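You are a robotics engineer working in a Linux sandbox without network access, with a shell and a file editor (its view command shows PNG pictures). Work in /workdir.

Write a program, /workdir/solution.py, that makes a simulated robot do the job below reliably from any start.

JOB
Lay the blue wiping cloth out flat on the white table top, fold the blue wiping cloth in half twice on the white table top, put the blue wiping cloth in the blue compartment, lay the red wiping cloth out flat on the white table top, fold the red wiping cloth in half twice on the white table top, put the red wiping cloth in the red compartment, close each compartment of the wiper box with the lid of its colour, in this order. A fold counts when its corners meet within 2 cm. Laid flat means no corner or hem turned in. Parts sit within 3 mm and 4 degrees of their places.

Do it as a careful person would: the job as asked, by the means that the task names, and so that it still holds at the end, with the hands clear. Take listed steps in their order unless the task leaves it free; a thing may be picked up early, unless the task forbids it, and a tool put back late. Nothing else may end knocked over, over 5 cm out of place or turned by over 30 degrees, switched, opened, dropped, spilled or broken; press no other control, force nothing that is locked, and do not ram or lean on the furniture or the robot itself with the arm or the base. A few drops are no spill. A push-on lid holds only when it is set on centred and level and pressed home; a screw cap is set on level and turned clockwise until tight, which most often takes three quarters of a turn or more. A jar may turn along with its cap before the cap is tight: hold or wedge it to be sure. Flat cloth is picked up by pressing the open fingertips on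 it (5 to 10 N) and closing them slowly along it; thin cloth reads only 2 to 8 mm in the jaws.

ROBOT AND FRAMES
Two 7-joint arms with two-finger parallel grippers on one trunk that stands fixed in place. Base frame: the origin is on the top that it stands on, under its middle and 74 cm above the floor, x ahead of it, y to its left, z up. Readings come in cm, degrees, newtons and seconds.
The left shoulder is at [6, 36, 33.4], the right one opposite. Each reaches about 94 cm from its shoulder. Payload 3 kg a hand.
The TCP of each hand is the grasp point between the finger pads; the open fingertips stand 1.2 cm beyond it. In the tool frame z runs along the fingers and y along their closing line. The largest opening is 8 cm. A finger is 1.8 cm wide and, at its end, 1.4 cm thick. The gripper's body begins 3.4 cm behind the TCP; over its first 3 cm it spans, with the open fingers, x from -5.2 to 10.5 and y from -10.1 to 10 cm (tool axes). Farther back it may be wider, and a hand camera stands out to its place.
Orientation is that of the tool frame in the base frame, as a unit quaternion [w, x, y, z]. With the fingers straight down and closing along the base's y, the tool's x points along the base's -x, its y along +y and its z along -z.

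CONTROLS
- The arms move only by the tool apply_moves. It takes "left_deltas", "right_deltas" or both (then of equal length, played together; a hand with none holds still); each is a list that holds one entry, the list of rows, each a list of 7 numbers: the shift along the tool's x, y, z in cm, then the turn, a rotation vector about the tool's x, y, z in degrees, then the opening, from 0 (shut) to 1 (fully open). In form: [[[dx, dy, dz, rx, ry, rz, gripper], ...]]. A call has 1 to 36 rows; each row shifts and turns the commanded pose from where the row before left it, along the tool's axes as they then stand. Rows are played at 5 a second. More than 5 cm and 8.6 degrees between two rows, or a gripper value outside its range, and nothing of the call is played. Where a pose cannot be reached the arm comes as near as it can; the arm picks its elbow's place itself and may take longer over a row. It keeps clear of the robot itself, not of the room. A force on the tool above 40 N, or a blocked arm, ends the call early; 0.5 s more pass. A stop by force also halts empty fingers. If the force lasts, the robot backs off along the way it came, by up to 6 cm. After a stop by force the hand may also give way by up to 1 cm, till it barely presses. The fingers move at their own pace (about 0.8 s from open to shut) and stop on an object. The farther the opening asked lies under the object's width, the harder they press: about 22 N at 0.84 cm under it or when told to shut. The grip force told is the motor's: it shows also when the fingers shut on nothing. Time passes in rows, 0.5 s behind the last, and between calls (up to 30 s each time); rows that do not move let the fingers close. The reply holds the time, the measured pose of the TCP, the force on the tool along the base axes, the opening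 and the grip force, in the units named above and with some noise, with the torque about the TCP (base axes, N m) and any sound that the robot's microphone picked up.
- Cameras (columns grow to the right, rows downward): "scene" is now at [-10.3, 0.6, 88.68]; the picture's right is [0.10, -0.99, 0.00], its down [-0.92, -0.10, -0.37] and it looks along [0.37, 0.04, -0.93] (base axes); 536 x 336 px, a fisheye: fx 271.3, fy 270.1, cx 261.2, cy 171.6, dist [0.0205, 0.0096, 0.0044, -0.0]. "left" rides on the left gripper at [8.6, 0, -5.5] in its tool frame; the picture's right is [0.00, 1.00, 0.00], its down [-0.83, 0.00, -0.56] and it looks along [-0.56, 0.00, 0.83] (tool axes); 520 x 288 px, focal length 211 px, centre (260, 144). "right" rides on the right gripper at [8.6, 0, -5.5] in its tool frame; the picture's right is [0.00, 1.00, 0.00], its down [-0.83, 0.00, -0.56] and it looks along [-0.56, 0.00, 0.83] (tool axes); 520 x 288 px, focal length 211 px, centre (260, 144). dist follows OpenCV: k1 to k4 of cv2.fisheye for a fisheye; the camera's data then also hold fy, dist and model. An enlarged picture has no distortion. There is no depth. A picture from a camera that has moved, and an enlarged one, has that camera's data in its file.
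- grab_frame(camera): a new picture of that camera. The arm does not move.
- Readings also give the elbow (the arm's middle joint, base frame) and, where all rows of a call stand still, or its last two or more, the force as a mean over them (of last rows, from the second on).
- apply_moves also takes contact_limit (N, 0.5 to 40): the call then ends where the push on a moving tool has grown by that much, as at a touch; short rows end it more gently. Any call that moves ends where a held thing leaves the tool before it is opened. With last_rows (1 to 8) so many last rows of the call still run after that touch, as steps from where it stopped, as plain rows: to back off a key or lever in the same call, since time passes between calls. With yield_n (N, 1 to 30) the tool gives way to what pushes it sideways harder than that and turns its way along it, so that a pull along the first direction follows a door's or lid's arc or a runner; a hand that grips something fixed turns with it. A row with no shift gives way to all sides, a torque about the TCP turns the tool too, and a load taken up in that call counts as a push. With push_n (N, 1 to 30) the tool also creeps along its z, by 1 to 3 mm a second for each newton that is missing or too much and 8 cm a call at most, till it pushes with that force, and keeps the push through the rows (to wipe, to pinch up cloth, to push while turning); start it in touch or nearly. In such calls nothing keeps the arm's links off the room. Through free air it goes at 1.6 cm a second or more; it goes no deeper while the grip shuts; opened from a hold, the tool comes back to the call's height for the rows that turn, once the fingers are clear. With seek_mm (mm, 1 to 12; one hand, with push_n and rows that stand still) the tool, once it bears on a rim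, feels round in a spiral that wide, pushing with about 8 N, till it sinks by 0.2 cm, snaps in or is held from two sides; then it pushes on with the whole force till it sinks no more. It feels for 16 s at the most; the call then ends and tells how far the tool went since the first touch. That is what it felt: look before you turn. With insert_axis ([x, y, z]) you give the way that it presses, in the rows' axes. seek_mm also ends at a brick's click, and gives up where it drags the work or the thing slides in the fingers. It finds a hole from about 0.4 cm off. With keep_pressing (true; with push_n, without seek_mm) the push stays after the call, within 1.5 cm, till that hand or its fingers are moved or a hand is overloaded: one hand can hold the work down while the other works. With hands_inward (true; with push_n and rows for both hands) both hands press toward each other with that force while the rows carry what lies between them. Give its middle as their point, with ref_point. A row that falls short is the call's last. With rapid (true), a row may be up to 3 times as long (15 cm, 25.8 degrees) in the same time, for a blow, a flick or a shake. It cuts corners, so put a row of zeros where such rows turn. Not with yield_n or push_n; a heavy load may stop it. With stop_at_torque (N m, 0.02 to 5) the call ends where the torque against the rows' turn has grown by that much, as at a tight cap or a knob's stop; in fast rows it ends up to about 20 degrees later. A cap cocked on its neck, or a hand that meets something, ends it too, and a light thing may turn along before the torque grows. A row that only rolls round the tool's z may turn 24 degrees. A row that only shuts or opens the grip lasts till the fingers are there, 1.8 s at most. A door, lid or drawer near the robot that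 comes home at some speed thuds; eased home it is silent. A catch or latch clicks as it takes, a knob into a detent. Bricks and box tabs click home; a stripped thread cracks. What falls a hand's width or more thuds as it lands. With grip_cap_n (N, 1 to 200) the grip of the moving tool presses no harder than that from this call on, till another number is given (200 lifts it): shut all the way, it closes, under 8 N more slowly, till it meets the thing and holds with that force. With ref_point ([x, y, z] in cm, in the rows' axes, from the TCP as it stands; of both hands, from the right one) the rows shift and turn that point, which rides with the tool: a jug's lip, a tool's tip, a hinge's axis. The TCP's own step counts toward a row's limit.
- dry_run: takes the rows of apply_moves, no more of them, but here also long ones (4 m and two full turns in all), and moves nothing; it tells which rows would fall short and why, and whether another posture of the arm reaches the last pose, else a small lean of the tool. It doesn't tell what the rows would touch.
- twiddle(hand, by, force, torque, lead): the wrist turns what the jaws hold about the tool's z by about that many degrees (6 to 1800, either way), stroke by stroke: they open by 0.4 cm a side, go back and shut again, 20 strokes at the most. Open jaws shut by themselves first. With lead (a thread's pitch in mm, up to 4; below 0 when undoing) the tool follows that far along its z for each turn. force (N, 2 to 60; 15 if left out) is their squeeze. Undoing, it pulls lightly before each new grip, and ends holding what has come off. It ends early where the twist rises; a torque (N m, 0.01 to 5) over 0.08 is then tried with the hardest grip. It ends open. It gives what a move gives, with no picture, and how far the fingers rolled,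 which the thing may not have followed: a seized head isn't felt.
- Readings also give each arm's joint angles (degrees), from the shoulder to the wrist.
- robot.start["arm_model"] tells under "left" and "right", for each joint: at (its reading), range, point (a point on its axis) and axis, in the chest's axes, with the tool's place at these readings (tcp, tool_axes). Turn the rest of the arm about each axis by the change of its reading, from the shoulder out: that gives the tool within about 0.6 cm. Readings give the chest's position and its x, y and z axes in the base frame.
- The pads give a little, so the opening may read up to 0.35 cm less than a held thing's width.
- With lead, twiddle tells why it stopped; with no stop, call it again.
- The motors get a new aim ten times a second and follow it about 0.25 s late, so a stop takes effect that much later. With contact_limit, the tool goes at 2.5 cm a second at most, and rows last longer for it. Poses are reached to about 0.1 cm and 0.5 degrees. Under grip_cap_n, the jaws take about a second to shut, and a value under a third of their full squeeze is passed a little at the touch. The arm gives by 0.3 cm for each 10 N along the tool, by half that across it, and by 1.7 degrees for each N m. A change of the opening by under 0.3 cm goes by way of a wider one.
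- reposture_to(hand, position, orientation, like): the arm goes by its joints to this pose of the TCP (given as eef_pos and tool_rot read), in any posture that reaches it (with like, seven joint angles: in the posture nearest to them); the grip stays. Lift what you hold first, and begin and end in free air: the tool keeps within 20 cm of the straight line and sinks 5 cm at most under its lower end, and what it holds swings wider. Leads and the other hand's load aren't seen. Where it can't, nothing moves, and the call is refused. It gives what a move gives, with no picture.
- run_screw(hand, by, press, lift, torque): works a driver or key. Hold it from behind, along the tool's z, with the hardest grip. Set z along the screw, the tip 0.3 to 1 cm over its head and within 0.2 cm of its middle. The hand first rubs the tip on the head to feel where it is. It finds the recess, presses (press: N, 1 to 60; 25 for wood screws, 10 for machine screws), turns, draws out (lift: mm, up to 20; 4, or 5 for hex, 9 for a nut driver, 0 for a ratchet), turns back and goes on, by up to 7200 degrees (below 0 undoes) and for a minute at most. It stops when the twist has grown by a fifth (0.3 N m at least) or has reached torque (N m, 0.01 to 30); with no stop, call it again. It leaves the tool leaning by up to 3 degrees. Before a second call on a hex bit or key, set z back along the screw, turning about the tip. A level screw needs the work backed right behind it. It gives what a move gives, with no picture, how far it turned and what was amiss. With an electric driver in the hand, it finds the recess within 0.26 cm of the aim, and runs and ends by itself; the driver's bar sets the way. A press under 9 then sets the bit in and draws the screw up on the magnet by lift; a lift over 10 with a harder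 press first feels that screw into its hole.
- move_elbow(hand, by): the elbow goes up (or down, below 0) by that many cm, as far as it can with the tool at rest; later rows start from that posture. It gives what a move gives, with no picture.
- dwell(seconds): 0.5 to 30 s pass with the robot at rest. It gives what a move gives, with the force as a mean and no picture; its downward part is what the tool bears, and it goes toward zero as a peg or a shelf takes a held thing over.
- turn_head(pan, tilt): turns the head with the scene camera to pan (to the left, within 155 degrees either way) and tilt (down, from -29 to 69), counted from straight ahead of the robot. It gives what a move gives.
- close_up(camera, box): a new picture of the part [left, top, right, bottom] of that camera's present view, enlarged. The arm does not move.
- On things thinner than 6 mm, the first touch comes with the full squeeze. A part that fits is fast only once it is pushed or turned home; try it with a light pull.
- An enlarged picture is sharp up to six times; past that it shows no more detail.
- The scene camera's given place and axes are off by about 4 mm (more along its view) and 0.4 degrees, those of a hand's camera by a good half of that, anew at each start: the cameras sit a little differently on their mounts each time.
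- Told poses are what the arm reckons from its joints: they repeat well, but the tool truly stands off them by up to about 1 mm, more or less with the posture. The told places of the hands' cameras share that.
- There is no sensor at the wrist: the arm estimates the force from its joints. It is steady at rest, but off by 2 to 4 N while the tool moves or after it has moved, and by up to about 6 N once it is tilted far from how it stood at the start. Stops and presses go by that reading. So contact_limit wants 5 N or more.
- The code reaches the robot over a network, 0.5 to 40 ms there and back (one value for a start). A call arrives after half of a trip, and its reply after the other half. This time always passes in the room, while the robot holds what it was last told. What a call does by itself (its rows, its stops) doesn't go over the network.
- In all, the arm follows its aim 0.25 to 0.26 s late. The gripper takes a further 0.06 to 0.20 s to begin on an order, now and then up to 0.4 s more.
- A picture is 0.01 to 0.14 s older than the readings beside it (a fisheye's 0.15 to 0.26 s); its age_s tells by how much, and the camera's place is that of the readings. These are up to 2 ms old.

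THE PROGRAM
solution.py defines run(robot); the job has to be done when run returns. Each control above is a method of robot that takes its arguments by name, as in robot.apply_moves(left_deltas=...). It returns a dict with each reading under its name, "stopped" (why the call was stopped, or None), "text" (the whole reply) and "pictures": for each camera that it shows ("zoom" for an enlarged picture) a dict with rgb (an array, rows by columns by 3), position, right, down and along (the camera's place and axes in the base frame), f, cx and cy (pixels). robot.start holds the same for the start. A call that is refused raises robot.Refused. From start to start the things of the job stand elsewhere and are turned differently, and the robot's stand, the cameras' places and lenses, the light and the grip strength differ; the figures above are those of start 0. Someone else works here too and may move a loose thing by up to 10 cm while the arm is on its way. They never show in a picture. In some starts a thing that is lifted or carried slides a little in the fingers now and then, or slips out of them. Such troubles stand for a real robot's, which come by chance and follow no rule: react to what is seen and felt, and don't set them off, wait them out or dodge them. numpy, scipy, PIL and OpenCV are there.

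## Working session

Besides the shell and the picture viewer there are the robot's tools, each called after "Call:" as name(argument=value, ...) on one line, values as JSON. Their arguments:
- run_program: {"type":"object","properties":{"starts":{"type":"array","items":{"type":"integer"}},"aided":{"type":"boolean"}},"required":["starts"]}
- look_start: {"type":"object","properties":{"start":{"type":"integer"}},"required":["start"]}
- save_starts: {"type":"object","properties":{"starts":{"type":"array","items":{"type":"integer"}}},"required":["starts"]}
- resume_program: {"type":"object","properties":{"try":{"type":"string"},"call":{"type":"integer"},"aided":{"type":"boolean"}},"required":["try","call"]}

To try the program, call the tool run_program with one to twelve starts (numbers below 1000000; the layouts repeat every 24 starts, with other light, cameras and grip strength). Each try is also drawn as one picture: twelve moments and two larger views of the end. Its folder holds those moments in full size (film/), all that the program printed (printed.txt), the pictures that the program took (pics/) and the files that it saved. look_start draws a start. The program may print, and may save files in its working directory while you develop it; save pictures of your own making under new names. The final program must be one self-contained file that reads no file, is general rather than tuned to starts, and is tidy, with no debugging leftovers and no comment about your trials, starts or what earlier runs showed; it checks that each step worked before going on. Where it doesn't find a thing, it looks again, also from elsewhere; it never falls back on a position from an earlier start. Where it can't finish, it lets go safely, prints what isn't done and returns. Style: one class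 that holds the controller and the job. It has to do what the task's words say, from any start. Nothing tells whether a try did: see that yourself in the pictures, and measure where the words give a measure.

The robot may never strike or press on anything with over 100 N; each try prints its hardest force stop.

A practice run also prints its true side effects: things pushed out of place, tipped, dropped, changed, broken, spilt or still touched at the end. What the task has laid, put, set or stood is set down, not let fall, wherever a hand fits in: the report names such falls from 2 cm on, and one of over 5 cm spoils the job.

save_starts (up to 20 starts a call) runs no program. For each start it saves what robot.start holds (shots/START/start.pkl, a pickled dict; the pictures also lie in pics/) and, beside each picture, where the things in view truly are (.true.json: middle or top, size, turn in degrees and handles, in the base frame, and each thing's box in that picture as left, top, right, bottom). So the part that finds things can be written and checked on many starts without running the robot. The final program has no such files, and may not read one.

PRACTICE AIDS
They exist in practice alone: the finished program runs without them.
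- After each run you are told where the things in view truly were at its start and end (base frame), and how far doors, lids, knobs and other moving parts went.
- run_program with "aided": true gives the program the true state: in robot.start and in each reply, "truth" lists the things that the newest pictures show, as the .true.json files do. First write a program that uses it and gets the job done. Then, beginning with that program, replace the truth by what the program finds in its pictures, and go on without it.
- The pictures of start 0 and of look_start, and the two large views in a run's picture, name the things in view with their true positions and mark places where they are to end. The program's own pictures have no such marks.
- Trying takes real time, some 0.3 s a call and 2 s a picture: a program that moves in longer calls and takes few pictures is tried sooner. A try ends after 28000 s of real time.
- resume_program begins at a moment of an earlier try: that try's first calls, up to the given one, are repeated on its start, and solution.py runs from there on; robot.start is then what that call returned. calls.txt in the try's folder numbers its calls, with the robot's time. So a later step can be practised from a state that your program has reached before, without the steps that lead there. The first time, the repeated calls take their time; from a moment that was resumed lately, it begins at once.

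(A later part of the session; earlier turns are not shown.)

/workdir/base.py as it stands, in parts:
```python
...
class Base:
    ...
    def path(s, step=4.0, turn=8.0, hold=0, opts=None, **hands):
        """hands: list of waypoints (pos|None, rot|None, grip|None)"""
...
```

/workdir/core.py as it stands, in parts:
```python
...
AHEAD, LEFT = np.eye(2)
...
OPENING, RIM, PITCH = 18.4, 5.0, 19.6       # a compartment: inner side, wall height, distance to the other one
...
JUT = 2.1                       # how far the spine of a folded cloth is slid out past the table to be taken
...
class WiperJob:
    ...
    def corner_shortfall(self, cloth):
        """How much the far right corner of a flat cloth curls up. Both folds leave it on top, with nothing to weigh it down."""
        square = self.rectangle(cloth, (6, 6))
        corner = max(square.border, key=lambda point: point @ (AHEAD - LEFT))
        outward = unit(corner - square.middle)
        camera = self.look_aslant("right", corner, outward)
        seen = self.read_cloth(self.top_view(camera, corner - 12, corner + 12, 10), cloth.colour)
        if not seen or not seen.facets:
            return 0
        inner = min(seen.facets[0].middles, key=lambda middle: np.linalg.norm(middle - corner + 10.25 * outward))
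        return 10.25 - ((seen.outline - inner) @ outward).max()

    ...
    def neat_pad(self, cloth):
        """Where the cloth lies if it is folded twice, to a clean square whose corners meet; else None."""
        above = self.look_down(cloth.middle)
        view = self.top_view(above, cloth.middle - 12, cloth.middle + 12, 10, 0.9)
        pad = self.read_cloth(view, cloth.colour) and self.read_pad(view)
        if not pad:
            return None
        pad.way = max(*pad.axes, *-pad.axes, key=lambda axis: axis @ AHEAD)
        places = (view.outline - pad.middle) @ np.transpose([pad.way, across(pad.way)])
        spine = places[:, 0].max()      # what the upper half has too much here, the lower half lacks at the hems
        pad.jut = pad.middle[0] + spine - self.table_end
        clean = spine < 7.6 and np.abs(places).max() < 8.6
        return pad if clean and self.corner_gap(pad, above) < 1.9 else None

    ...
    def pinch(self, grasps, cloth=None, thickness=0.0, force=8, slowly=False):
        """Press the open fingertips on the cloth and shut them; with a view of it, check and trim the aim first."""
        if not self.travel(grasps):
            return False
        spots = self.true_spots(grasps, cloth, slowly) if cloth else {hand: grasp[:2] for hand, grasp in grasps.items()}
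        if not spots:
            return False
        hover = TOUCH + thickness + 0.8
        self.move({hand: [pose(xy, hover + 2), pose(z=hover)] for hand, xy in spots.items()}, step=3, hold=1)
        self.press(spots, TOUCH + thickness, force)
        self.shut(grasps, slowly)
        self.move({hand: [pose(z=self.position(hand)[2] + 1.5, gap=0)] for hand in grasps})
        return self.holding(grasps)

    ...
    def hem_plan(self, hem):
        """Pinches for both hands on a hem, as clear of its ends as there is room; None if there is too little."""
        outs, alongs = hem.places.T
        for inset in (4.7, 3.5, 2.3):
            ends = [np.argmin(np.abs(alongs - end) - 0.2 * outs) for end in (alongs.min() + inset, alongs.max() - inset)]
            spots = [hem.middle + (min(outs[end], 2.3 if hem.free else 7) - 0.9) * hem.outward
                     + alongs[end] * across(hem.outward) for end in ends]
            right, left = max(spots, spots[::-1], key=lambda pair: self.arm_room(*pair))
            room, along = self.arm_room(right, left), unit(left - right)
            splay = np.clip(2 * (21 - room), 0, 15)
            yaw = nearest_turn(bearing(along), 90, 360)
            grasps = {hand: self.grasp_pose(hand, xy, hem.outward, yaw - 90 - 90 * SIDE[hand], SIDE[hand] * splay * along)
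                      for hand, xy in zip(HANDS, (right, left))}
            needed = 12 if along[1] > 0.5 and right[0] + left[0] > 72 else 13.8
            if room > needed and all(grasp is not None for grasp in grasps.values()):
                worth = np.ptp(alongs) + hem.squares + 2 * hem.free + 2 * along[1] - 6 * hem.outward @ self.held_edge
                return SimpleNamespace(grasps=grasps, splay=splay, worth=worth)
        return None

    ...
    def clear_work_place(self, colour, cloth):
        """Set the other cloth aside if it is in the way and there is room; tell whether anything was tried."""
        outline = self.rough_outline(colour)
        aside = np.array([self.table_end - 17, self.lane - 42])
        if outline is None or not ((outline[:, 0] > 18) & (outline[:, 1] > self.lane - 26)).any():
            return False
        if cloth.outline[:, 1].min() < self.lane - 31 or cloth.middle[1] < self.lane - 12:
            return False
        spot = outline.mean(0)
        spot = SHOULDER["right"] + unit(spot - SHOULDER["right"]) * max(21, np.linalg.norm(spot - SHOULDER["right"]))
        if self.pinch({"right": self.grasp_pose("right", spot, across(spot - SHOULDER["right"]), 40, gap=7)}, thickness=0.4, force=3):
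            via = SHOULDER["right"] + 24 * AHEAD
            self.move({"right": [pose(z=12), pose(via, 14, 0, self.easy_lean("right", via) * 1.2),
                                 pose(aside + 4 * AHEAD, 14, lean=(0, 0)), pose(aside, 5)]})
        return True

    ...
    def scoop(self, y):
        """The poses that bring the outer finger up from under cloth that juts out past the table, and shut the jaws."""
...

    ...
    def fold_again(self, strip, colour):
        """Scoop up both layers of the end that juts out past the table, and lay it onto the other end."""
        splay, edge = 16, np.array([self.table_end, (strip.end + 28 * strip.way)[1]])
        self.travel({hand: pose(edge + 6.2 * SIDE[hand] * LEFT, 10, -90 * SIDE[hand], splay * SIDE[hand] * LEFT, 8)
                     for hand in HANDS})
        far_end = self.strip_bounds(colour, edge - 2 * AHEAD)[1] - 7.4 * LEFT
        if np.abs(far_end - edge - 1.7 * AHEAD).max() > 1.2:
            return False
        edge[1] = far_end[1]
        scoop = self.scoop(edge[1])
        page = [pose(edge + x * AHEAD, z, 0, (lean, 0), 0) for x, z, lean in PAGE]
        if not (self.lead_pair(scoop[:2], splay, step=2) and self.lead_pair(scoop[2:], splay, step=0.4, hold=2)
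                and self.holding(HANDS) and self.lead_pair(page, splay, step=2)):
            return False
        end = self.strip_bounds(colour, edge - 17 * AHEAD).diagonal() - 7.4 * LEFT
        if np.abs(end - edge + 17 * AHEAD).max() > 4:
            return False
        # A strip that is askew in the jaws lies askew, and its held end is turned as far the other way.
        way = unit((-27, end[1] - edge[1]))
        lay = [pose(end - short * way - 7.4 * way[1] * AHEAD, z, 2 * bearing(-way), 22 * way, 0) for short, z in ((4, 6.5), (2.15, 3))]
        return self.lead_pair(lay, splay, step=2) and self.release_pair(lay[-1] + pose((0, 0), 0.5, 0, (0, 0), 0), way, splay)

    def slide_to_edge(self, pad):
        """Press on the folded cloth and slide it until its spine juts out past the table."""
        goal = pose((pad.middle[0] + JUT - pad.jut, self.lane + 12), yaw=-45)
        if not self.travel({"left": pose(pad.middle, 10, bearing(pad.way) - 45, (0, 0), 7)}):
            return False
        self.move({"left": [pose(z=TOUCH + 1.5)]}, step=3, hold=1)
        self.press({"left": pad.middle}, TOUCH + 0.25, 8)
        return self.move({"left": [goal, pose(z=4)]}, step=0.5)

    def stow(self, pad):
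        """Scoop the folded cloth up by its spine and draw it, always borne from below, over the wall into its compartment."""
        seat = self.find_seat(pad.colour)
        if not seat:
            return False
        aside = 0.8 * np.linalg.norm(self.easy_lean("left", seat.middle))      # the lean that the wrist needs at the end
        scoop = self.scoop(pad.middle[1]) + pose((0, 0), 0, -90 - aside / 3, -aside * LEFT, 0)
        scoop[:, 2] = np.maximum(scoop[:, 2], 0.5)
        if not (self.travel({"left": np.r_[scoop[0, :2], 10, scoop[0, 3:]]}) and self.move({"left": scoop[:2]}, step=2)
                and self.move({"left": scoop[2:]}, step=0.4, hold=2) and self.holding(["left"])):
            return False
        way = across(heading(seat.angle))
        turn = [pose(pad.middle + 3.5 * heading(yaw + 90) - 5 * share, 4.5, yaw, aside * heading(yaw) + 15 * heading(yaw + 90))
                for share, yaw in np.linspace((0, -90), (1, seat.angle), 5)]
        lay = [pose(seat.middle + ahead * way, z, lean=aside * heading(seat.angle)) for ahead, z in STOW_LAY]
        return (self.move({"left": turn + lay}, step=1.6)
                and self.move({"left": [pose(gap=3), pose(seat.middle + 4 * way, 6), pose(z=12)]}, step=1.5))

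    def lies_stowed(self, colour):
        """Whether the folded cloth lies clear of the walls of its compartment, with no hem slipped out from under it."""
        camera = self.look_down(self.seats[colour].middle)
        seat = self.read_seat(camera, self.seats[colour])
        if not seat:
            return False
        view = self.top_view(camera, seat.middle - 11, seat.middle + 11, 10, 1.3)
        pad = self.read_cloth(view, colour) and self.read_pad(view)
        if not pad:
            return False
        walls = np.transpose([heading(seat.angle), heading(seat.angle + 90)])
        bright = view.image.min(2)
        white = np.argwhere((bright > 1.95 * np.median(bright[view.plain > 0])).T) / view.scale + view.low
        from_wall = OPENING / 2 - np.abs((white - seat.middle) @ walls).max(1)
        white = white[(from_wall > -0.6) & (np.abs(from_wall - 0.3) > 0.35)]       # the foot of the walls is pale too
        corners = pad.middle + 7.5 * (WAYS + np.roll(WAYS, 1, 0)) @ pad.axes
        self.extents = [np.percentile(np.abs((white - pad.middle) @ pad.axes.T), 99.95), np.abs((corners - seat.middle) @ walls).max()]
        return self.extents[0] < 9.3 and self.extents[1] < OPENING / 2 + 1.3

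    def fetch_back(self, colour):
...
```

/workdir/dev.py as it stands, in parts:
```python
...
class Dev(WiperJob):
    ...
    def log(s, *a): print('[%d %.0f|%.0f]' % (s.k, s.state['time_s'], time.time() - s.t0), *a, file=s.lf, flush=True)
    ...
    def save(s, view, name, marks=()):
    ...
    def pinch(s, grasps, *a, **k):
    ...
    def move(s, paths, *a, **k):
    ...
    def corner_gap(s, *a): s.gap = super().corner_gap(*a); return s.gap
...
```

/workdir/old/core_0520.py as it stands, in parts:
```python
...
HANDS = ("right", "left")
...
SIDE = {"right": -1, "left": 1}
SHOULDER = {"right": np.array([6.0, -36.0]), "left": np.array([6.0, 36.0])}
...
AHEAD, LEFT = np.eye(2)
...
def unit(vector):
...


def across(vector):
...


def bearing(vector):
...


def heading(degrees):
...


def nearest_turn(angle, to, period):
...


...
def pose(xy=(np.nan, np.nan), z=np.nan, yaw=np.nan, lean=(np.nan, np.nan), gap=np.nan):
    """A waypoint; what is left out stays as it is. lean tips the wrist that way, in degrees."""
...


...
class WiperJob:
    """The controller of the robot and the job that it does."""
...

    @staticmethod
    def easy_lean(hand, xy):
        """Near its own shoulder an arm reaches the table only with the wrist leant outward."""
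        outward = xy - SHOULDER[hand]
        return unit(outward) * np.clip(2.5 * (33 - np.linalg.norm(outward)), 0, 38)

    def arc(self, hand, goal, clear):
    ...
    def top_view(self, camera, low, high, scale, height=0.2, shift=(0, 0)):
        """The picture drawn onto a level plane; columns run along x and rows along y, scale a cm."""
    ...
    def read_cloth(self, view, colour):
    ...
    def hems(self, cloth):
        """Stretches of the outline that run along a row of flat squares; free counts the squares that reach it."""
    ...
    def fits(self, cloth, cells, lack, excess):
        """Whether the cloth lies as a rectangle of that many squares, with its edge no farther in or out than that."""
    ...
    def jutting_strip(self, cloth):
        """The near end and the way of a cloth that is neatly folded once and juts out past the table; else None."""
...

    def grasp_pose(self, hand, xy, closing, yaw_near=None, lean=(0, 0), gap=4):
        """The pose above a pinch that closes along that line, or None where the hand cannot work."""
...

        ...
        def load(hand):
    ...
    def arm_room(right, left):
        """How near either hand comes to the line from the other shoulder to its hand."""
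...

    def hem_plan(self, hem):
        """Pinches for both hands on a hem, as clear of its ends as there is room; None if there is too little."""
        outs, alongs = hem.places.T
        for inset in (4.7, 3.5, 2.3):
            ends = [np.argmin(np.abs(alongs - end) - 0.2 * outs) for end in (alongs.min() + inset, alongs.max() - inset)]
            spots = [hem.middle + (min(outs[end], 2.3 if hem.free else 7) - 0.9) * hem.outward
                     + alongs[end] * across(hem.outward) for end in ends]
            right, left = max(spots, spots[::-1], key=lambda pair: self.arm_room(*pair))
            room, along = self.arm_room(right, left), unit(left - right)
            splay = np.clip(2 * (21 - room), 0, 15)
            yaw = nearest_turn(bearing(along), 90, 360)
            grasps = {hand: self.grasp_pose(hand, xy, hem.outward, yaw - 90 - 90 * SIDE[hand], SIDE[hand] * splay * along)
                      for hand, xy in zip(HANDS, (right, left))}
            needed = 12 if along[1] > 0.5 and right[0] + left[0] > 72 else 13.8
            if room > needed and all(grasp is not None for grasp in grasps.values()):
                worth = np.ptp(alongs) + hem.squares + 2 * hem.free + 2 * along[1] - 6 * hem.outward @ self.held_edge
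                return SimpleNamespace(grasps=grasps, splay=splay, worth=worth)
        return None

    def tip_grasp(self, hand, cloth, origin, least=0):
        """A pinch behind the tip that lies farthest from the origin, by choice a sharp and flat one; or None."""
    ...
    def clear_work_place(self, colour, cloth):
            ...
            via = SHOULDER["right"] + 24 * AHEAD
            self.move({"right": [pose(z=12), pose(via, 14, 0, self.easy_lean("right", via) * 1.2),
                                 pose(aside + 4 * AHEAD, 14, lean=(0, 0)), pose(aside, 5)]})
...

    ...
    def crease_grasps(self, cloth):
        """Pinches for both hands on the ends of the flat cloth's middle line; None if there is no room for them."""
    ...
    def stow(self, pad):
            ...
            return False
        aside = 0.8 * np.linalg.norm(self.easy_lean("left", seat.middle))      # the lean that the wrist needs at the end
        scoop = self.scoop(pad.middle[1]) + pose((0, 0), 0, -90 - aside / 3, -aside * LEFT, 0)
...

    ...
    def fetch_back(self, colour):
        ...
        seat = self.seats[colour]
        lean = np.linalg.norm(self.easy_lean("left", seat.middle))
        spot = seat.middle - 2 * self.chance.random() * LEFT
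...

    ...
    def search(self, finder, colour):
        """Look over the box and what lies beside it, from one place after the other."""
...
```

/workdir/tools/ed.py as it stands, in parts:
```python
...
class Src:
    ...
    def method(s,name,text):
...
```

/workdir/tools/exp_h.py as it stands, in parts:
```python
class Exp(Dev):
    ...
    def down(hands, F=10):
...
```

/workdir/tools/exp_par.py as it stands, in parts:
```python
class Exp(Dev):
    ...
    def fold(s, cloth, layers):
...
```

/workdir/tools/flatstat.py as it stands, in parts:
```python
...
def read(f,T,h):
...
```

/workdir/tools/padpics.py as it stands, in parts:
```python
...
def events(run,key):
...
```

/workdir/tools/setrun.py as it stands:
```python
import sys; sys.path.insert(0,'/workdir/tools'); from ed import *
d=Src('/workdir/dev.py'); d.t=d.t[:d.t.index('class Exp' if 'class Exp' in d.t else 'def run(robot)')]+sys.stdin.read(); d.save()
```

```bash
cd /workdir && python3 - <<'E'
import sys; sys.path.insert(0,'tools'); from ed import *
s=Src()
s.method('easy_lean','''
    @staticmethod
    def easy_lean(hand, xy):
        """Near its own shoulder an arm reaches the table only with the wrist leant outward, by that many degrees."""
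        return np.clip(2.5 * (33 - np.linalg.norm(xy - SHOULDER[hand])), 0, 38)
''')
s.method('grasp_pose','''
    def grasp_pose(self, hand, xy, closing, yaw_near=None, splay=0, gap=4):
        """The pose above a pinch that closes along that line, or None where the hand cannot work.

        The wrist leans back by the splay only as far as it stays clear of its shoulder: an arm that is folded up
        all the way swings its elbow out behind the robot.
        """
        yaw = nearest_turn(bearing(closing) - 90, -70 * SIDE[hand] if yaw_near is None else yaw_near, 180)
        body = max((x * heading(yaw) + y * across(heading(yaw)))[1] for x in (-10.5, 5.2) for y in (-10, 10))
        leans = [lean for lean in np.arange(-splay, 36)[:, None] * heading(yaw) if self.easy_lean(hand, xy + lean / 2.5) < 2]
        if not leans or xy[0] > self.table_end - 2 or xy[1] + body > self.box_side:
            return None
        return pose(xy, 10, yaw, leans[0], gap)
''')
s.method('hem_plan','''
    def hem_plan(self, hem):
        """Pinches for both hands on a hem, as clear of its ends as there is room; None if there is too little."""
        outs, alongs = hem.places.T
        for insets in ((4.7, 4.7), (3.5, 3.5), (2.3, 2.3), (6, 2.3), (2.3, 6), (8, 2.3), (2.3, 8)):
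            ends = [np.argmin(np.abs(alongs - end) - 0.2 * outs) for end in (alongs.min() + insets[0], alongs.max() - insets[1])]
            spots = [hem.middle + (min(outs[end], 2.3 if hem.free else 7) - 0.9) * hem.outward
                     + alongs[end] * across(hem.outward) for end in ends]
            right, left = max(spots, spots[::-1], key=lambda pair: self.arm_room(*pair))
            along = unit(left - right)
            splay = np.clip(2 * (21.5 - self.arm_room(right, left)), 0, 15)
            yaw = nearest_turn(bearing(along), 90, 360)
            grasps = {hand: self.grasp_pose(hand, xy, hem.outward, yaw - 90 - 90 * SIDE[hand], splay)
                      for hand, xy in zip(HANDS, (right, left))}
            wrists = [grasp[:2] + grasp[4:6] / 4 for grasp in grasps.values() if grasp is not None]
            if len(wrists) == 2 and self.arm_room(*wrists) > (19.5 if along[1] > 0.5 and right[0] + left[0] > 72 else 21):
                worth = np.ptp(alongs) + hem.squares + 2 * hem.free + 2 * along[1] - 6 * hem.outward @ self.held_edge
                return SimpleNamespace(grasps=grasps, splay=splay, worth=worth)
        return None
''')
s.rep('self.easy_lean("right", via) * 1.2)','27 * AHEAD)')
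s.rep('0.8 * np.linalg.norm(self.easy_lean("left", seat.middle))      #','0.8 * self.easy_lean("left", seat.middle)       #')
s.rep('lean = np.linalg.norm(self.easy_lean("left", seat.middle))','lean = self.easy_lean("left", seat.middle)')
s.save()
E
cat > tools/hp.py <<'E'
import sys; sys.path.insert(0,'/workdir/tools'); from padpics import *
import importlib.util,pickle,os
sp=importlib.util.spec_from_file_location('o','/workdir/old/core_0520.py'); o=importlib.util.module_from_spec(sp); sp.loader.exec_module(o)
K=o.WiperJob.__new__(o.WiperJob); K.__dict__.update(J.__dict__); J.held_edge=K.held_edge=np.zeros(2)
J.seats['red'].middle[1]=37
if not os.path.exists('/tmp/cl.pkl'):
    CL=[]
    for run in ('091','094','099'):
        for d,k,P,l,c in events(run,'>> see'):
            a=int(re.search(r'area (\d+)',l)[1]); col='red' if any('inbox' in m and int(m.split()[0][1:])<k for m in open(d+'/log.txt')) else 'blue'
            if a<230: continue
            cl=J.read_cloth(J.top_view(load(P[k]),(15,-40),(66,27),10,np.interp(a,[230,430,800],[1,.5,.2])),col)
            if cl and not J.jutting_strip(cl): H=J.hems(cl); del cl.image,cl.plain; CL.append((d[14:],k,cl,H))
    pickle.dump(CL,open('/tmp/cl.pkl','wb'))
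CL=pickle.load(open('/tmp/cl.pkl','rb')); n=0
f=lambda p: p and (round(p.worth),round(p.splay),[(*g[:2].round().astype(int).tolist(),round(g[4:6]@heading(g[3]))) for g in p.grasps.values()])
for d,k,cl,H in CL:
    a,b=[max(filter(None,map(X.hem_plan,H)),key=lambda p:p.worth,default=None) for X in (K,J)]
    n+=bool(a)
    if bool(a)!=bool(b) or (a and abs(a.worth-b.worth)>3): print(d,k,round(cl.area),f(a),f(b))
    if J.fits(cl,(6,6),1.75,2):
        g=J.crease_grasps(cl)
        if not g or any(np.abs(x[4:6]).max()>0 for x in g.values()): print('crease',d,k,g)
print(len(CL),n)
E
python3 tools/hp.py
```

```text
091_start3012 34 435 (31, 11, [(27, -8, -11), (47, -6, -11)]) None
091_start3012 45 436 (31, 14, [(28, -8, -14), (46, -7, -14)]) None
091_start3012 186 527 (47, 11, [(31, -12, -11), (50, -9, -11)]) (35, 3, [(28, -11, -3), (25, 9, -2)])
091_start3013 164 386 (36, 8, [(32, -17, -7), (47, -8, -8)]) (40, 2, [(49, -5, -2), (37, 12, -2)])
091_start3013 182 387 (38, 12, [(28, -12, -11), (47, -11, -12)]) (30, 0, [(26, -11, 0), (26, 12, 5)])
091_start3013 203 706 (44, 12, [(32, -13, -12), (51, -12, -12)]) (41, 14, [(55, -8, -14), (53, 7, -14)])
091_start3015 96 387 (34, 6, [(25, -12, -1), (25, 6, -6)]) None
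091_start3015 117 663 (47, 9, [(49, 6, -9), (30, 10, -9)]) (37, 15, [(49, -12, -15), (51, 2, -15)])
crease 091_start3015 145 {'right': array([ 31.04395223, -20.59033503,  10.        ,  86.38700922,
         0.75620163,  11.97614959,   3.8       ]), 'left': array([ 32.70759581,   5.75719407,  10.        , -93.61299078,
        -0.        ,  -0.        ,   3.8       ])}
091_start3015 168 399 (44, 14, [(36, -2, -14), (60, -2, -14)]) None
091_start3015 312 519 (43, 13, [(49, 7, -13), (31, 9, -13)]) (28, 15, [(49, -7, -15), (52, 5, -15)])
091_start3015 366 398 (43, 13, [(37, -14, -13), (58, -14, -13)]) None
091_start3016 71 552 (47, 12, [(30, -10, -12), (49, -8, -12)]) None
091_start3016 190 421 (40, 13, [(29, -13, -12), (48, -13, -13)]) (36, 0, [(26, -11, 2), (25, 12, 6)])
crease 091_start3016 220 {'right': array([ 29.46060085, -14.84266335,  10.        ,  87.55172422,
         0.12815241,   2.99726158,   3.8       ]), 'left': array([ 30.58834209,  11.53323852,  10.        , -92.44827578,
        -0.        ,  -0.        ,   3.8       ])}
091_start3018 184 622 (46, 14, [(30, -12, -14), (49, -12, -14)]) (34, 15, [(53, -9, -15), (54, 5, -15)])
091_start3019 70 546 (44, 11, [(33, -11, -11), (52, -7, -11)]) (26, 10, [(29, -10, -10), (25, 6, -9)])
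091_start3019 193 767 (47, 14, [(53, 12, -14), (33, 12, -14)]) (43, 9, [(57, -8, -9), (57, 9, -9)])
091_start3019 210 767 (47, 13, [(53, 12, -13), (33, 12, -13)]) (44, 8, [(56, -9, -8), (56, 9, -8)])
091_start3019 227 764 (47, 14, [(53, 12, -13), (33, 12, -13)]) (44, 9, [(56, -8, -9), (56, 9, -9)])
091_start3019 261 766 (47, 12, [(53, 14, -12), (31, 13, -12)]) (44, 8, [(57, -7, -8), (56, 10, -8)])
091_start3019 305 392 (40, 11, [(32, -12, -11), (50, -9, -11)]) (31, 3, [(27, -10, -3), (26, 10, -2)])
091_start3019 323 237 (27, 12, [(34, -2, -12), (51, 5, -12)]) None
crease 091_start3020 188 None
crease 091_start3020 205 None
crease 091_start3020 210 None
crease 091_start3020 212 None
crease 091_start3020 217 None
crease 091_start3020 219 None
crease 091_start3020 224 None
crease 091_start3020 226 None
091_start3020 274 403 (31, 6, [(23, -7, -6), (23, 11, 0)]) None
091_start3020 292 291 (34, 11, [(53, 1, -11), (32, 4, -11)]) None
091_start3020 359 299 (36, 14, [(47, 12, -14), (30, 13, -14)]) None
091_start3020 377 369 (36, 13, [(46, 15, -13), (27, 14, -9)]) None
crease 091_start3021 218 None
091_start3021 299 418 (32, 5, [(33, -15, -5), (46, -2, -5)]) (38, 7, [(49, 0, -7), (35, 12, -7)])
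091_start3021 317 397 (39, 14, [(29, -10, -14), (46, -9, -14)]) None
091_start3022 186 539 (47, 10, [(34, -11, -10), (53, -7, -10)]) (36, 6, [(30, -9, -6), (27, 9, -6)])
091_start3023 199 595 (47, 14, [(51, 7, -14), (31, 7, -14)]) (36, 15, [(55, -9, -15), (54, 3, -15)])
094_start4008 97 402 (44, 13, [(37, -10, -13), (59, -10, -13)]) None
crease 094_start4008 242 None
094_start4008 278 412 (44, 13, [(37, -10, -13), (59, -10, -13)]) None
094_start4010 53 316 (28, 10, [(41, 3, -10), (26, 10, -8)]) None
crease 094_start4010 70 None
crease 094_start4010 82 None
094_start4010 216 696 (47, 13, [(29, -11, -13), (51, -13, -13)]) (41, 13, [(54, -10, -13), (56, 5, -13)])
094_start4010 233 682 (47, 12, [(31, -10, -12), (50, -9, -12)]) (42, 13, [(54, -5, -13), (52, 10, -13)])
094_start4011 178 345 (26, 14, [(33, -16, -14), (43, -7, -14)]) None
094_start4011 199 582 (43, 14, [(49, 6, -14), (30, 8, -14)]) (31, 15, [(52, -9, -15), (53, 4, -15)])
094_start4012 223 715 (47, 14, [(51, 9, -14), (31, 10, -14)]) (43, 9, [(55, -11, -9), (54, 6, -9)])
094_start4012 240 722 (47, 13, [(51, 9, -13), (32, 11, -13)]) (40, 7, [(27, -8, -7), (29, 10, -7)])
094_start4013 43 375 (27, 12, [(29, -17, -3), (43, -10, -12)]) None
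094_start4013 54 377 (28, 14, [(29, -17, -6), (42, -11, -14)]) None
094_start4013 71 451 (40, 13, [(49, 7, -13), (31, 9, -13)]) None
094_start4014 59 432 (35, 7, [(25, -9, -7), (25, 8, -7)]) (31, 9, [(38, -6, -9), (40, 11, -9)])
094_start4014 372 534 (46, 13, [(32, -11, -13), (50, -9, -13)]) (38, 0, [(28, -10, 0), (27, 12, 3)])
094_start4015 80 395 (43, 12, [(37, -14, -12), (58, -13, -12)]) None
094_start4015 135 379 (23, 15, [(44, -29, -15), (39, -17, -15)]) None
094_start4015 188 402 (44, 12, [(35, -2, -12), (60, -1, -12)]) None
094_start4015 346 701 (47, 13, [(27, -9, -13), (49, -12, -13)]) (32, 13, [(52, -8, -13), (54, 7, -13)])
094_start4015 391 398 (44, 14, [(35, -2, -14), (60, -1, -14)]) None
094_start4018 96 449 (39, 9, [(35, -16, -9), (47, -5, -9)]) (48, 7, [(49, -2, -7), (37, 12, -7)])
094_start4019 108 404 (44, 13, [(37, -12, -13), (59, -12, -13)]) None
094_start4019 178 245 (30, 11, [(26, -11, -9), (26, 5, -11)]) None
094_start4019 195 444 (44, 12, [(29, -8, -12), (47, -6, -12)]) None
099_start5040 40 386 (40, 13, [(30, -16, -9), (42, -7, -13)]) None
099_start5040 51 389 (38, 11, [(29, -16, -5), (42, -7, -11)]) None
099_start5041 42 432 (41, 13, [(45, 6, -13), (30, 12, -13)]) None
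099_start5041 52 434 (41, 13, [(45, 6, -13), (30, 12, -13)]) None
099_start5041 68 723 (47, 14, [(32, -10, -14), (51, -9, -14)]) (43, 9, [(54, -5, -9), (54, 12, -9)])
099_start5042 214 586 (47, 10, [(31, -11, -10), (51, -7, -10)]) (33, 15, [(53, 0, -15), (45, 12, -15)])
099_start5043 160 314 (33, 11, [(28, -16, -4), (39, -5, -11)]) None
099_start5043 177 314 (33, 11, [(28, -16, -4), (39, -5, -11)]) None
099_start5043 194 314 (33, 11, [(28, -16, -3), (39, -5, -11)]) None
099_start5043 211 314 (33, 11, [(28, -16, -4), (39, -5, -11)]) None
099_start5043 238 381 (32, 12, [(31, -14, -12), (50, -14, -12)]) None
099_start5044 192 445 (43, 11, [(32, -10, -11), (50, -6, -11)]) None
099_start5049 86 583 (42, 12, [(26, -10, -12), (49, -12, -12)]) (35, 14, [(50, -10, -14), (53, 4, -14)])
099_start5049 271 398 (38, 11, [(31, -17, -6), (43, -8, -11)]) (35, 12, [(43, -2, -12), (32, 8, -12)])
099_start5049 577 340 (32, 13, [(43, 3, -13), (29, 10, -13)]) (27, 15, [(32, -10, -11), (43, -2, -15)])
099_start5049 594 527 (43, 12, [(31, -9, -12), (49, -5, -12)]) None
crease 099_start5050 97 None
099_start5051 43 345 (33, 15, [(32, -15, -15), (40, -5, -15)]) None
099_start5051 53 347 (33, 15, [(32, -15, -15), (40, -5, -15)]) None
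099_start5051 70 548 (47, 12, [(49, 8, -12), (30, 9, -12)]) (25, 15, [(52, -6, -15), (53, 6, -15)])
403 372
```

```bash
cd /workdir && python3 - <<'E'
import sys; sys.path.insert(0,'tools'); from ed import *
s=Src()
s.rep('''            along = unit(left - right)
            splay = np.clip(2 * (21.5 - self.arm_room(right, left)), 0, 15)
''','''            room, along = self.arm_room(right, left), unit(left - right)
            splay = np.clip(2 * (21 - room), 0, 15)
''')
s.rep('''            wrists = [grasp[:2] + grasp[4:6] / 4 for grasp in grasps.values() if grasp is not None]
            if len(wrists) == 2 and self.arm_room(*wrists) > (19.5 if along[1] > 0.5 and right[0] + left[0] > 72 else 21):
''','''            lost = [splay + grasp[4:6] @ heading(grasp[3]) for grasp in grasps.values() if grasp is not None]
            if len(lost) == 2 and room - sum(lost) / 4 > (12 if along[1] > 0.5 and right[0] + left[0] > 72 else 13.8):
''')
s.save()
E
python3 tools/hp.py | grep -v crease
```

```text
091_start3013 164 386 (36, 8, [(32, -17, -7), (47, -8, -8)]) (40, 1, [(49, -5, -1), (37, 12, -1)])
         0.75620163,  11.97614959,   3.8       ]), 'left': array([ 32.70759581,   5.75719407,  10.        , -93.61299078,
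        -0.        ,  -0.        ,   3.8       ])}
         0.12815241,   2.99726158,   3.8       ]), 'left': array([ 30.58834209,  11.53323852,  10.        , -92.44827578,
        -0.        ,  -0.        ,   3.8       ])}
091_start3019 106 417 None (44, 14, [(38, -12, -14), (59, -12, -14)])
091_start3020 377 369 (36, 13, [(46, 15, -13), (27, 14, -9)]) (31, 6, [(25, -7, -6), (24, 11, 4)])
091_start3021 299 418 (32, 5, [(33, -15, -5), (46, -2, -5)]) (38, 6, [(49, 0, -6), (35, 12, -6)])
094_start4010 53 316 (28, 10, [(41, 3, -10), (26, 10, -8)]) None
094_start4011 178 345 (26, 14, [(33, -16, -14), (43, -7, -14)]) None
094_start4013 43 375 (27, 12, [(29, -17, -3), (43, -10, -12)]) None
094_start4013 54 377 (28, 14, [(29, -17, -6), (42, -11, -14)]) None
094_start4018 96 449 (39, 9, [(35, -16, -9), (47, -5, -9)]) (48, 6, [(49, -2, -6), (37, 12, -6)])
099_start5043 160 314 (33, 11, [(28, -16, -4), (39, -5, -11)]) None
099_start5043 177 314 (33, 11, [(28, -16, -4), (39, -5, -11)]) None
099_start5049 86 583 (42, 12, [(26, -10, -12), (49, -12, -12)]) (35, 13, [(50, -10, -13), (53, 4, -13)])
403 372
```

```bash
cd /workdir && show(){ awk -v a=$2 -v b=$3 '{k=substr($1,2)+0; if(k>=a&&k<=b)print}' runs/099_start$1/log.txt | cut -c1-125; }; show 5042 152 159; echo; show 5041 105 114;  echo; show 5044 179 184; echo; show 5051 70 81
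```

```text
[152 316|843] app r [40.54,-43.08,1.44] F [-4.0,4.0,26.0] w 3.96 q [-15,19,-1,160,-17,-0,29]
[153 316|846] app r [40.48,-43.07,1.49] F [-0.0,1.0,2.0] w 3.96 q [-15,19,-0,160,-17,-0,29]
[154 317|849] app r [40.51,-43.08,1.44] F [-2.0,2.0,16.0] w 3.98 q [-15,19,-1,160,-17,-0,29]
[155 318|853] app r [40.55,-43.14,1.58] F [1.0,2.0,4.0] w 2.87 q [-15,19,-1,161,-17,-0,29]
[155 318|853] >> STOP stopped in row 2 (right hand): the force on the tool passed its limit at 40 N (the reading
[156 320|858] app r [40.56,-43.11,1.65] F [-2.0,1.0,5.0] w 1.63 q [-16,19,0,160,-17,1,28]
[156 320|858] >> STOP stopped in row 2 (right hand): the force on the tool passed its limit at 40 N (the reading
[157 320|861] app r [40.61,-43.11,1.54] F [1.0,3.0,3.0] w 1.05 q [-16,19,0,160,-17,0,29]
[157 320|861] >> STOP stopped in row 1 (right hand): the force on the tool passed its limit at 40 N (the reading
[158 321|865] app r [40.56,-43.11,1.5] F [-1.0,3.0,12.0] w 0.27 q [-16,19,0,160,-17,0,29]
[159 322|868] app r [40.44,-43.1,2.83] F [-1.0,1.0,2.0] w 0.27 q [-18,16,2,161,-16,3,28]
[159 322|868] >> pinch True r [41,-43,-27] w0.27

[105 232|668] > shift left [0.06,-0.18] 0.99
[106 236|672] app r [31.11,-10.43,2.2] F [-1.0,-0.0,-1.0] w 3.93 q [90,28,-46,161,-46,-15,91]
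[106 236|672] app l [50.13,-9.73,2.2] F [-2.0,0.0,-0.0] w 4.0 q [18,51,29,97,-18,48,-124]
[107 237|674] app r [31.06,-10.4,1.51] F [-2.0,1.0,1.0] w 3.93 q [89,30,-46,160,-45,-17,91]
[107 237|674] app l [50.28,-9.86,1.56] F [-2.0,1.0,3.0] w 4.0 q [18,52,29,96,-19,47,-123]
[108 238|676] app r [31.02,-10.41,1.52] F [-2.0,-1.0,2.0] w 3.93 q [89,30,-46,160,-45,-17,91]
[108 238|676] app l [50.33,-9.9,1.55] F [-3.0,2.0,8.0] w 4.0 q [18,52,29,96,-19,48,-123]
[109 240|684] app r [30.99,-10.3,1.66] F [0.0,1.0,2.0] w 1.69 q [88,30,-45,160,-45,-17,90]
[109 240|684] app l [50.36,-9.91,1.57] F [-2.0,1.0,0.0] w 1.74 q [19,52,29,96,-19,48,-123]
[109 240|684] >> STOP stopped in row 4 (right hand): the force on the tool passed its limit at 40 N (the reading
[110 242|692] app r [31.16,-10.35,1.69] F [1.0,0.0,1.0] w 0.24 q [88,29,-45,160,-44,-16,91]
[110 242|692] app l [50.25,-9.84,1.59] F [-2.0,2.0,-0.0] w 0.25 q [18,52,29,96,-19,47,-123]
[110 242|692] >> STOP stopped in row 3 (right hand): the force on the tool passed its limit at 40 N (the reading
[111 243|696] app r [31.11,-10.33,1.7] F [1.0,1.0,1.0] w 0.24 q [88,29,-45,160,-45,-16,90]
[111 243|696] app l [50.21,-9.86,1.58] F [-2.0,2.0,-0.0] w 0.25 q [18,52,29,96,-19,47,-123]
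[111 243|696] >> STOP stopped in row 1 (right hand): the force on the tool passed its limit at 40 N (the reading
[112 244|699] app r [31.06,-10.43,1.52] F [-0.0,1.0,12.0] w 0.24 q [88,30,-45,160,-45,-16,90]
[112 244|699] app l [50.13,-9.79,1.6] F [-2.0,1.0,0.0] w 0.24 q [18,52,29,97,-19,47,-123]
[113 245|701] app r [31.1,-10.45,1.51] F [-0.0,-2.0,1.0] w 0.24 q [88,30,-45,160,-44,-16,90]
[113 245|701] app l [50.16,-9.81,1.6] F [-2.0,2.0,-0.0] w 0.25 q [18,52,29,97,-19,47,-123]
[113 245|701] >> STOP stopped in row 1 (right hand): the force on the tool passed its limit at 40 N (the reading
[113 245|701] >> pinch True r [31,-11,3] w0.24 l [50,-10,-177] w0.25
[114 249|720] app r [65.93,-8.03,30.44] F [-2.0,-1.0,-0.0] w 0.24 q [138,-46,-100,106,-48,55,-39]
[114 249|720] app l [65.93,10.95,30.45] F [-4.0,0.0,0.0] w 0.25 q [-1,13,24,111,4,42,-70]

[179 378|1000] app r [41.69,-1.08,2.18] F [-1.0,-0.0,-1.0] w 3.99 q [19,31,21,134,-6,18,-93]
[179 378|1000] app l [28.77,9.54,2.15] F [-1.0,1.0,1.0] w 4.03 q [69,22,-28,163,-40,-15,40]
[180 379|1003] app r [41.65,-0.97,1.56] F [-1.0,-1.0,1.0] w 3.99 q [20,32,20,134,-6,18,-93]
[180 379|1003] app l [28.77,9.59,1.52] F [-1.0,-0.0,3.0] w 4.03 q [70,24,-28,162,-39,-16,40]
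[181 380|1006] app r [41.68,-0.94,1.53] F [-2.0,-1.0,6.0] w 4.03 q [20,32,20,134,-7,18,-93]
[181 380|1006] app l [28.75,9.6,1.52] F [-1.0,-1.0,4.0] w 4.03 q [69,24,-27,162,-39,-16,40]
[182 382|1024] app r [41.7,-0.94,1.56] F [-0.0,0.0,1.0] w 2.24 q [20,32,20,134,-6,18,-93]
[182 382|1024] app l [28.75,9.61,1.51] F [-1.0,0.0,4.0] w 2.2 q [70,24,-28,162,-39,-17,40]
[182 382|1024] >> STOP stopped in row 3 (left hand): the force on the tool passed its limit at 40 N (the readings
[183 384|1042] app r [41.6,-0.97,1.54] F [1.0,1.0,6.0] w 0.21 q [20,32,20,134,-7,18,-93]
[183 384|1042] app l [28.76,9.52,1.59] F [1.0,-1.0,2.0] w 0.32 q [70,24,-28,162,-38,-16,40]
[184 384|1048] app r [41.62,-1.02,2.96] F [0.0,-1.0,-2.0] w 0.21 q [19,30,22,135,-6,19,-93]
[184 384|1048] app l [28.74,9.59,2.99] F [-0.0,-1.0,-0.0] w 0.32 q [69,20,-27,164,-40,-13,40]
[184 384|1048] >> pinch True r [42,-1,137] w0.21 l [29,10,-43] w0.32

[70 148|423] >> see v05 area 548 [11, 6] open 0.65 top 2.1 pair 20.3 all 32.0 [[47.4,4.0,0.5],[53.6,8.5,0.1],[24.4,10.6,1.0],
[71 152|427] app r [48.87,7.74,10.31] F [0.0,1.0,0.0] w 3.99 q [16,37,30,107,-11,49,-125]
[71 152|427] app l [29.14,9.55,9.95] F [0.0,0.0,0.0] w 4.05 q [-6,-1,48,166,-49,9,86]
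[72 152|428] > shift right [-0.14,-0.1] 0.98
[73 152|429] > shift left [-0.16,-0.16] 1.00
[74 154|431] app r [48.54,7.64,2.2] F [0.0,-1.0,0.0] w 3.99 q [19,46,26,105,-15,41,-124]
[74 154|431] app l [29.08,9.24,2.22] F [1.0,-0.0,3.0] w 4.05 q [-34,49,65,155,-106,47,118]
[75 155|435] app r [48.48,7.53,1.52] F [0.0,-0.0,3.0] w 3.99 q [19,46,26,105,-16,41,-124]
[75 155|435] app l [28.97,9.34,1.53] F [1.0,0.0,6.0] w 4.05 q [-34,52,64,155,-108,49,118]
[76 156|437] app r [48.52,7.57,1.5] F [0.0,-1.0,6.0] w 3.99 q [20,46,26,105,-16,41,-124]
[76 156|437] app l [28.97,9.33,1.51] F [2.0,-0.0,11.0] w 4.02 q [-34,52,64,155,-109,49,118]
[77 158|452] app r [48.5,7.6,1.52] F [-0.0,1.0,7.0] w 0.24 q [19,46,26,105,-16,41,-124]
[77 158|452] app l [28.92,9.26,1.55] F [1.0,-2.0,10.0] w 0.24 q [-34,52,64,155,-108,49,118]
[78 159|455] app r [48.42,7.57,3.01] F [0.0,3.0,-1.0] w 0.24 q [20,44,25,106,-14,42,-125]
[78 159|455] app l [28.97,9.36,2.96] F [-0.0,1.0,-1.0] w 0.24 q [-36,50,67,156,-105,49,117]
[78 159|455] >> pinch True r [49,8,175] w0.24 l [29,9,-5] w0.24
[79 160|462] app r [50.46,3.08,13.17] F [-7.0,5.0,-4.0] w 0.24 q [13,28,27,116,-4,42,-113]
[79 160|462] app l [31.9,11.13,10.37] F [8.0,-4.0,3.0] w 0.24 q [-58,42,86,161,-93,42,90]
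[79 160|462] >> ! left hand out of reach, approached as far as the arm can: row 3 (row 3: the arm would meet the robot's body
[80 161|466] app r [50.37,3.18,15.54] F [-11.0,7.0,-5.0] w 0.24 q [12,24,28,117,-3,43,-114]
[80 161|466] app l [32.08,11.04,10.43] F [11.0,-5.0,6.0] w 0.24 q [-58,42,86,161,-94,42,90]
[80 161|466] >> ! left hand out of reach, approached as far as the arm can: row 1 (row 1: the arm would meet the robot's body
[81 163|477] app r [51.44,-7.83,5.21] F [-6.0,6.0,1.0] w 0.24 q [6,30,23,127,-6,29,-123]
[81 163|477] app l [32.64,0.21,4.81] F [7.0,-4.0,1.0] w 0.24 q [-22,51,66,143,-98,48,101]
```

```bash
cd /workdir && python3 - <<'E'
import sys; sys.path.insert(0,'tools'); from ed import *
s=Src()
s.rep('''        self.move({hand: [pose(xy, hover + 2), pose(z=hover)] for hand, xy in spots.items()}, step=3, hold=1)
''','''        if not self.move({hand: [pose(xy, hover + 2), pose(z=hover)] for hand, xy in spots.items()}, step=3, hold=1):
            return False
''')
s.rep('.diagonal() - 7.4 * LEFT','.diagonal() - 7.0 * LEFT')
s.rep('''        lay = [pose(end - short * way - 7.4 * way[1] * AHEAD, z, 2 * bearing(-way), 22 * way, 0) for short, z in ((4, 6.5), (2.15, 3))]
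''','''        lay = [pose(end - short * way - 7.4 * way[1] * AHEAD, z, 2 * bearing(-way), 22 * way, 0)
               for short, z in ((3.8, 6.5), (1.95, 3))]
''')
s.rep('self.corner_gap(pad, above) < 1.9','self.corner_gap(pad, above) < 1.8')
s.rep('goal = pose((pad.middle[0] + JUT - pad.jut, self.lane + 12), yaw=-45)','goal = pose((pad.middle[0] + JUT - pad.jut, self.seats["blue"].middle[1] - 27.5), yaw=-45)')
s.rep('''        scoop[:, 2] = np.maximum(scoop[:, 2], 0.5)
''','''        scoop[:, 2] = np.maximum(scoop[:, 2], 0.5)
        scoop[:-1, 0] += 0.1 + aside / 70       # a finger that leans aside would catch under the table with its corner
''')
s.rep('''        if self.pinch({"right": self.grasp_pose("right", spot, across(spot - SHOULDER["right"]), 40, gap=7)}, thickness=0.4, force=3):
''','''        grasp = self.grasp_pose("right", spot, across(spot - SHOULDER["right"]), 40, gap=7)
        if grasp is not None and self.pinch({"right": grasp}, thickness=0.4, force=3):
''')
s.rep('''            via = SHOULDER["right"] + 24 * AHEAD
            self.move({"right": [pose(z=12), pose(via, 14, 0, 27 * AHEAD),
''','''            self.move({"right": [pose(z=12), pose(SHOULDER["right"] + 24 * AHEAD, 14, 0, 27 * AHEAD),
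''')
s.rep('"""How much the far right corner of a flat cloth curls up. Both folds leave it on top, with nothing to weigh it down."""','"""How much the far right corner of a flat cloth curls up; the jaws would turn such a corner in at the second fold."""')
s.rep('''        self.extents = [np.percentile(np.abs((white - pad.middle) @ pad.axes.T), 99.95), np.abs((corners - seat.middle) @ walls).max()]
        return self.extents[0] < 9.3 and self.extents[1] < OPENING / 2 + 1.3
''','''        return (np.percentile(np.abs((white - pad.middle) @ pad.axes.T), 99.95) < 8.9
                and np.abs((corners - seat.middle) @ walls).max() < OPENING / 2 + 1.3)
''')
s.save()
E
python3 - <<'E'
import glob,re
# how often was the lowering to hover stopped, in recent batches
for d in sorted(glob.glob('/workdir/runs/09[149]_*')+glob.glob('/workdir/runs/082_*')):
    L=open(d+'/log.txt').read().split('\n')
    for i,l in enumerate(L):
        if 'STOP' in l or '>> !' in l:
            k=int(l.split()[0][1:])
            pv=[m for m in L[max(0,i-8):i] if 'app' in m and int(m.split()[0][1:])<k]
            if pv and re.search(r',(9\.[6-9]\d?|10\.[0-4]\d?)\] F .* w [3-7]',pv[-1]): print(d[14:],L[i-1][:70],l[14:110])
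E
grep -h "ev clr" -B4 runs/099*/log.txt | grep "pinch" | cut -c1-70; grep -h "app r" runs/099*/log.txt | grep -E ' w (6\.9|7\.0)' | grep -E ',(9\.[6-9][0-9]?|10\.[0-4][0-9]?)\] F' | cut -c1-120
```

```text
082_start3006 [58 115|293] app l [29.07,12.05,9.8] F [-1.0,0.0,-1.0] w 4.03 q [-28,- > ! left hand out of reach, approached as far as the arm can: row 1 (row 1: joint 4 at its end (
094_start4019 [182 391|1062] app l [28.3,7.04,8.96] F [0.0,-2.0,0.0] w 3.98 q [23,6,  >> STOP stopped in row 3 (left hand): the arm was blocked (arm near the other arm); the command
099_start5043 [164 337|946] app l [39.13,-5.41,10.39] F [0.0,-0.0,-1.0] w 3.98 q [12 >> STOP stopped in row 1 (right hand): the arm was blocked (upper arm on something outside); the
099_start5043 [165 339|949] app l [39.13,-5.4,10.39] F [0.0,-1.0,0.0] w 3.98 q [12,2 >> STOP stopped in row 1 (right hand): the arm was blocked; the commanded pose is now the measur
099_start5043 [181 365|980] app l [39.56,-5.3,10.06] F [1.0,-0.0,-1.0] w 3.98 q [13, >> STOP stopped in row 1 (right hand): the arm was blocked (upper arm on something outside); the
099_start5043 [182 366|981] app l [39.55,-5.3,10.06] F [1.0,-1.0,-0.0] w 3.98 q [13, >> STOP stopped in row 1 (right hand): the arm was blocked (upper arm on something outside); the
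099_start5043 [198 391|1017] app l [39.66,-5.38,10.14] F [0.0,-1.0,-0.0] w 4.03 q [1  >> STOP stopped in row 1 (right hand): the arm was blocked (upper arm on something outside); th
099_start5043 [199 393|1020] app l [39.66,-5.38,10.14] F [1.0,0.0,-0.0] w 4.03 q [13  >> STOP stopped in row 1 (right hand): the arm was blocked; the commanded pose is now the measu
099_start5045 [249 504|1500] app l [62.79,7.82,1.36] F [-0.0,-1.0,-0.0] w 7.99 q [24  >> ! left hand out of reach, approached as far as the arm can: row 6 (row 6: the arm is stretch
[46 98|258] >> pinch True r [23,-23,38] w0.59
[47 102|290] >> pinch True r [21,-19,48] w0.55
[22 47|93] >> pinch True r [26,-18,43] w0.73
[22 39|67] >> pinch True r [23,-15,52] w0.45
[40 87|218] >> pinch True r [22,-15,54] w0.45
[56 122|335] >> pinch True r [19,-19,53] w0.56
[48 104|291] >> pinch True r [22,-17,50] w0.43
[49 106|294] >> pinch True r [23,-14,52] w0.61
[38 75|187] >> pinch True r [23,-15,52] w0.61
[47 105|294] >> pinch True r [21,-17,52] w0.58
[50 102|286] >> pinch True r [24,-22,38] w0.68
[48 97|269] >> pinch True r [20,-20,49] w0.66
[41 85|210] app r [22.58,-23.12,10.07] F [2.0,-1.0,-0.0] w 6.97 q [12,-10,28,170,7,50,-5]
[43 92|250] app r [21.35,-19.17,10.09] F [-0.0,0.0,-2.0] w 6.97 q [18,-11,33,170,9,45,-7]
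[18 33|44] app r [25.48,-17.82,10.07] F [-1.0,0.0,2.0] w 7.0 q [18,-10,28,170,8,35,-6]
[18 32|42] app r [22.61,-15.03,10.05] F [0.0,-2.0,-1.0] w 7.01 q [26,-10,28,169,9,35,-6]
[35 73|155] app r [21.82,-14.61,9.85] F [1.0,0.0,-1.0] w 7.03 q [19,-10,39,169,12,36,-8]
[52 104|264] app r [18.73,-19.32,10.15] F [2.0,-1.0,-1.0] w 7.0 q [18,-12,38,170,10,50,-7]
[43 90|241] app r [21.99,-16.68,10.0] F [0.0,5.0,-0.0] w 6.98 q [20,-11,34,170,10,40,-6]
[44 92|244] app r [23.35,-13.73,9.83] F [2.0,1.0,-2.0] w 6.98 q [18,-9,38,169,12,30,-7]
[34 61|133] app r [22.69,-14.74,9.95] F [1.0,-1.0,1.0] w 6.98 q [14,-11,43,169,14,35,-10]
[43 91|245] app r [21.05,-16.55,9.86] F [2.0,-2.0,1.0] w 6.98 q [20,-10,35,169,10,41,-6]
[46 89|236] app r [24.34,-21.44,10.09] F [3.0,-1.0,1.0] w 7.03 q [6,-11,35,169,10,44,-7]
[44 86|218] app r [19.74,-20.08,10.04] F [2.0,0.0,0.0] w 6.99 q [16,-10,36,169,8,50,-6]
```

```bash
cd /workdir && sed -i 's|xy + lean / 2.5) < 2\]|xy + lean / 2.5) < 1]|' core.py && python3 tools/hp.py | grep -c "None$" && echo "def run(robot): Dev(robot).go(cap=1150)" | python3 tools/setrun.py
```

```text
21
```

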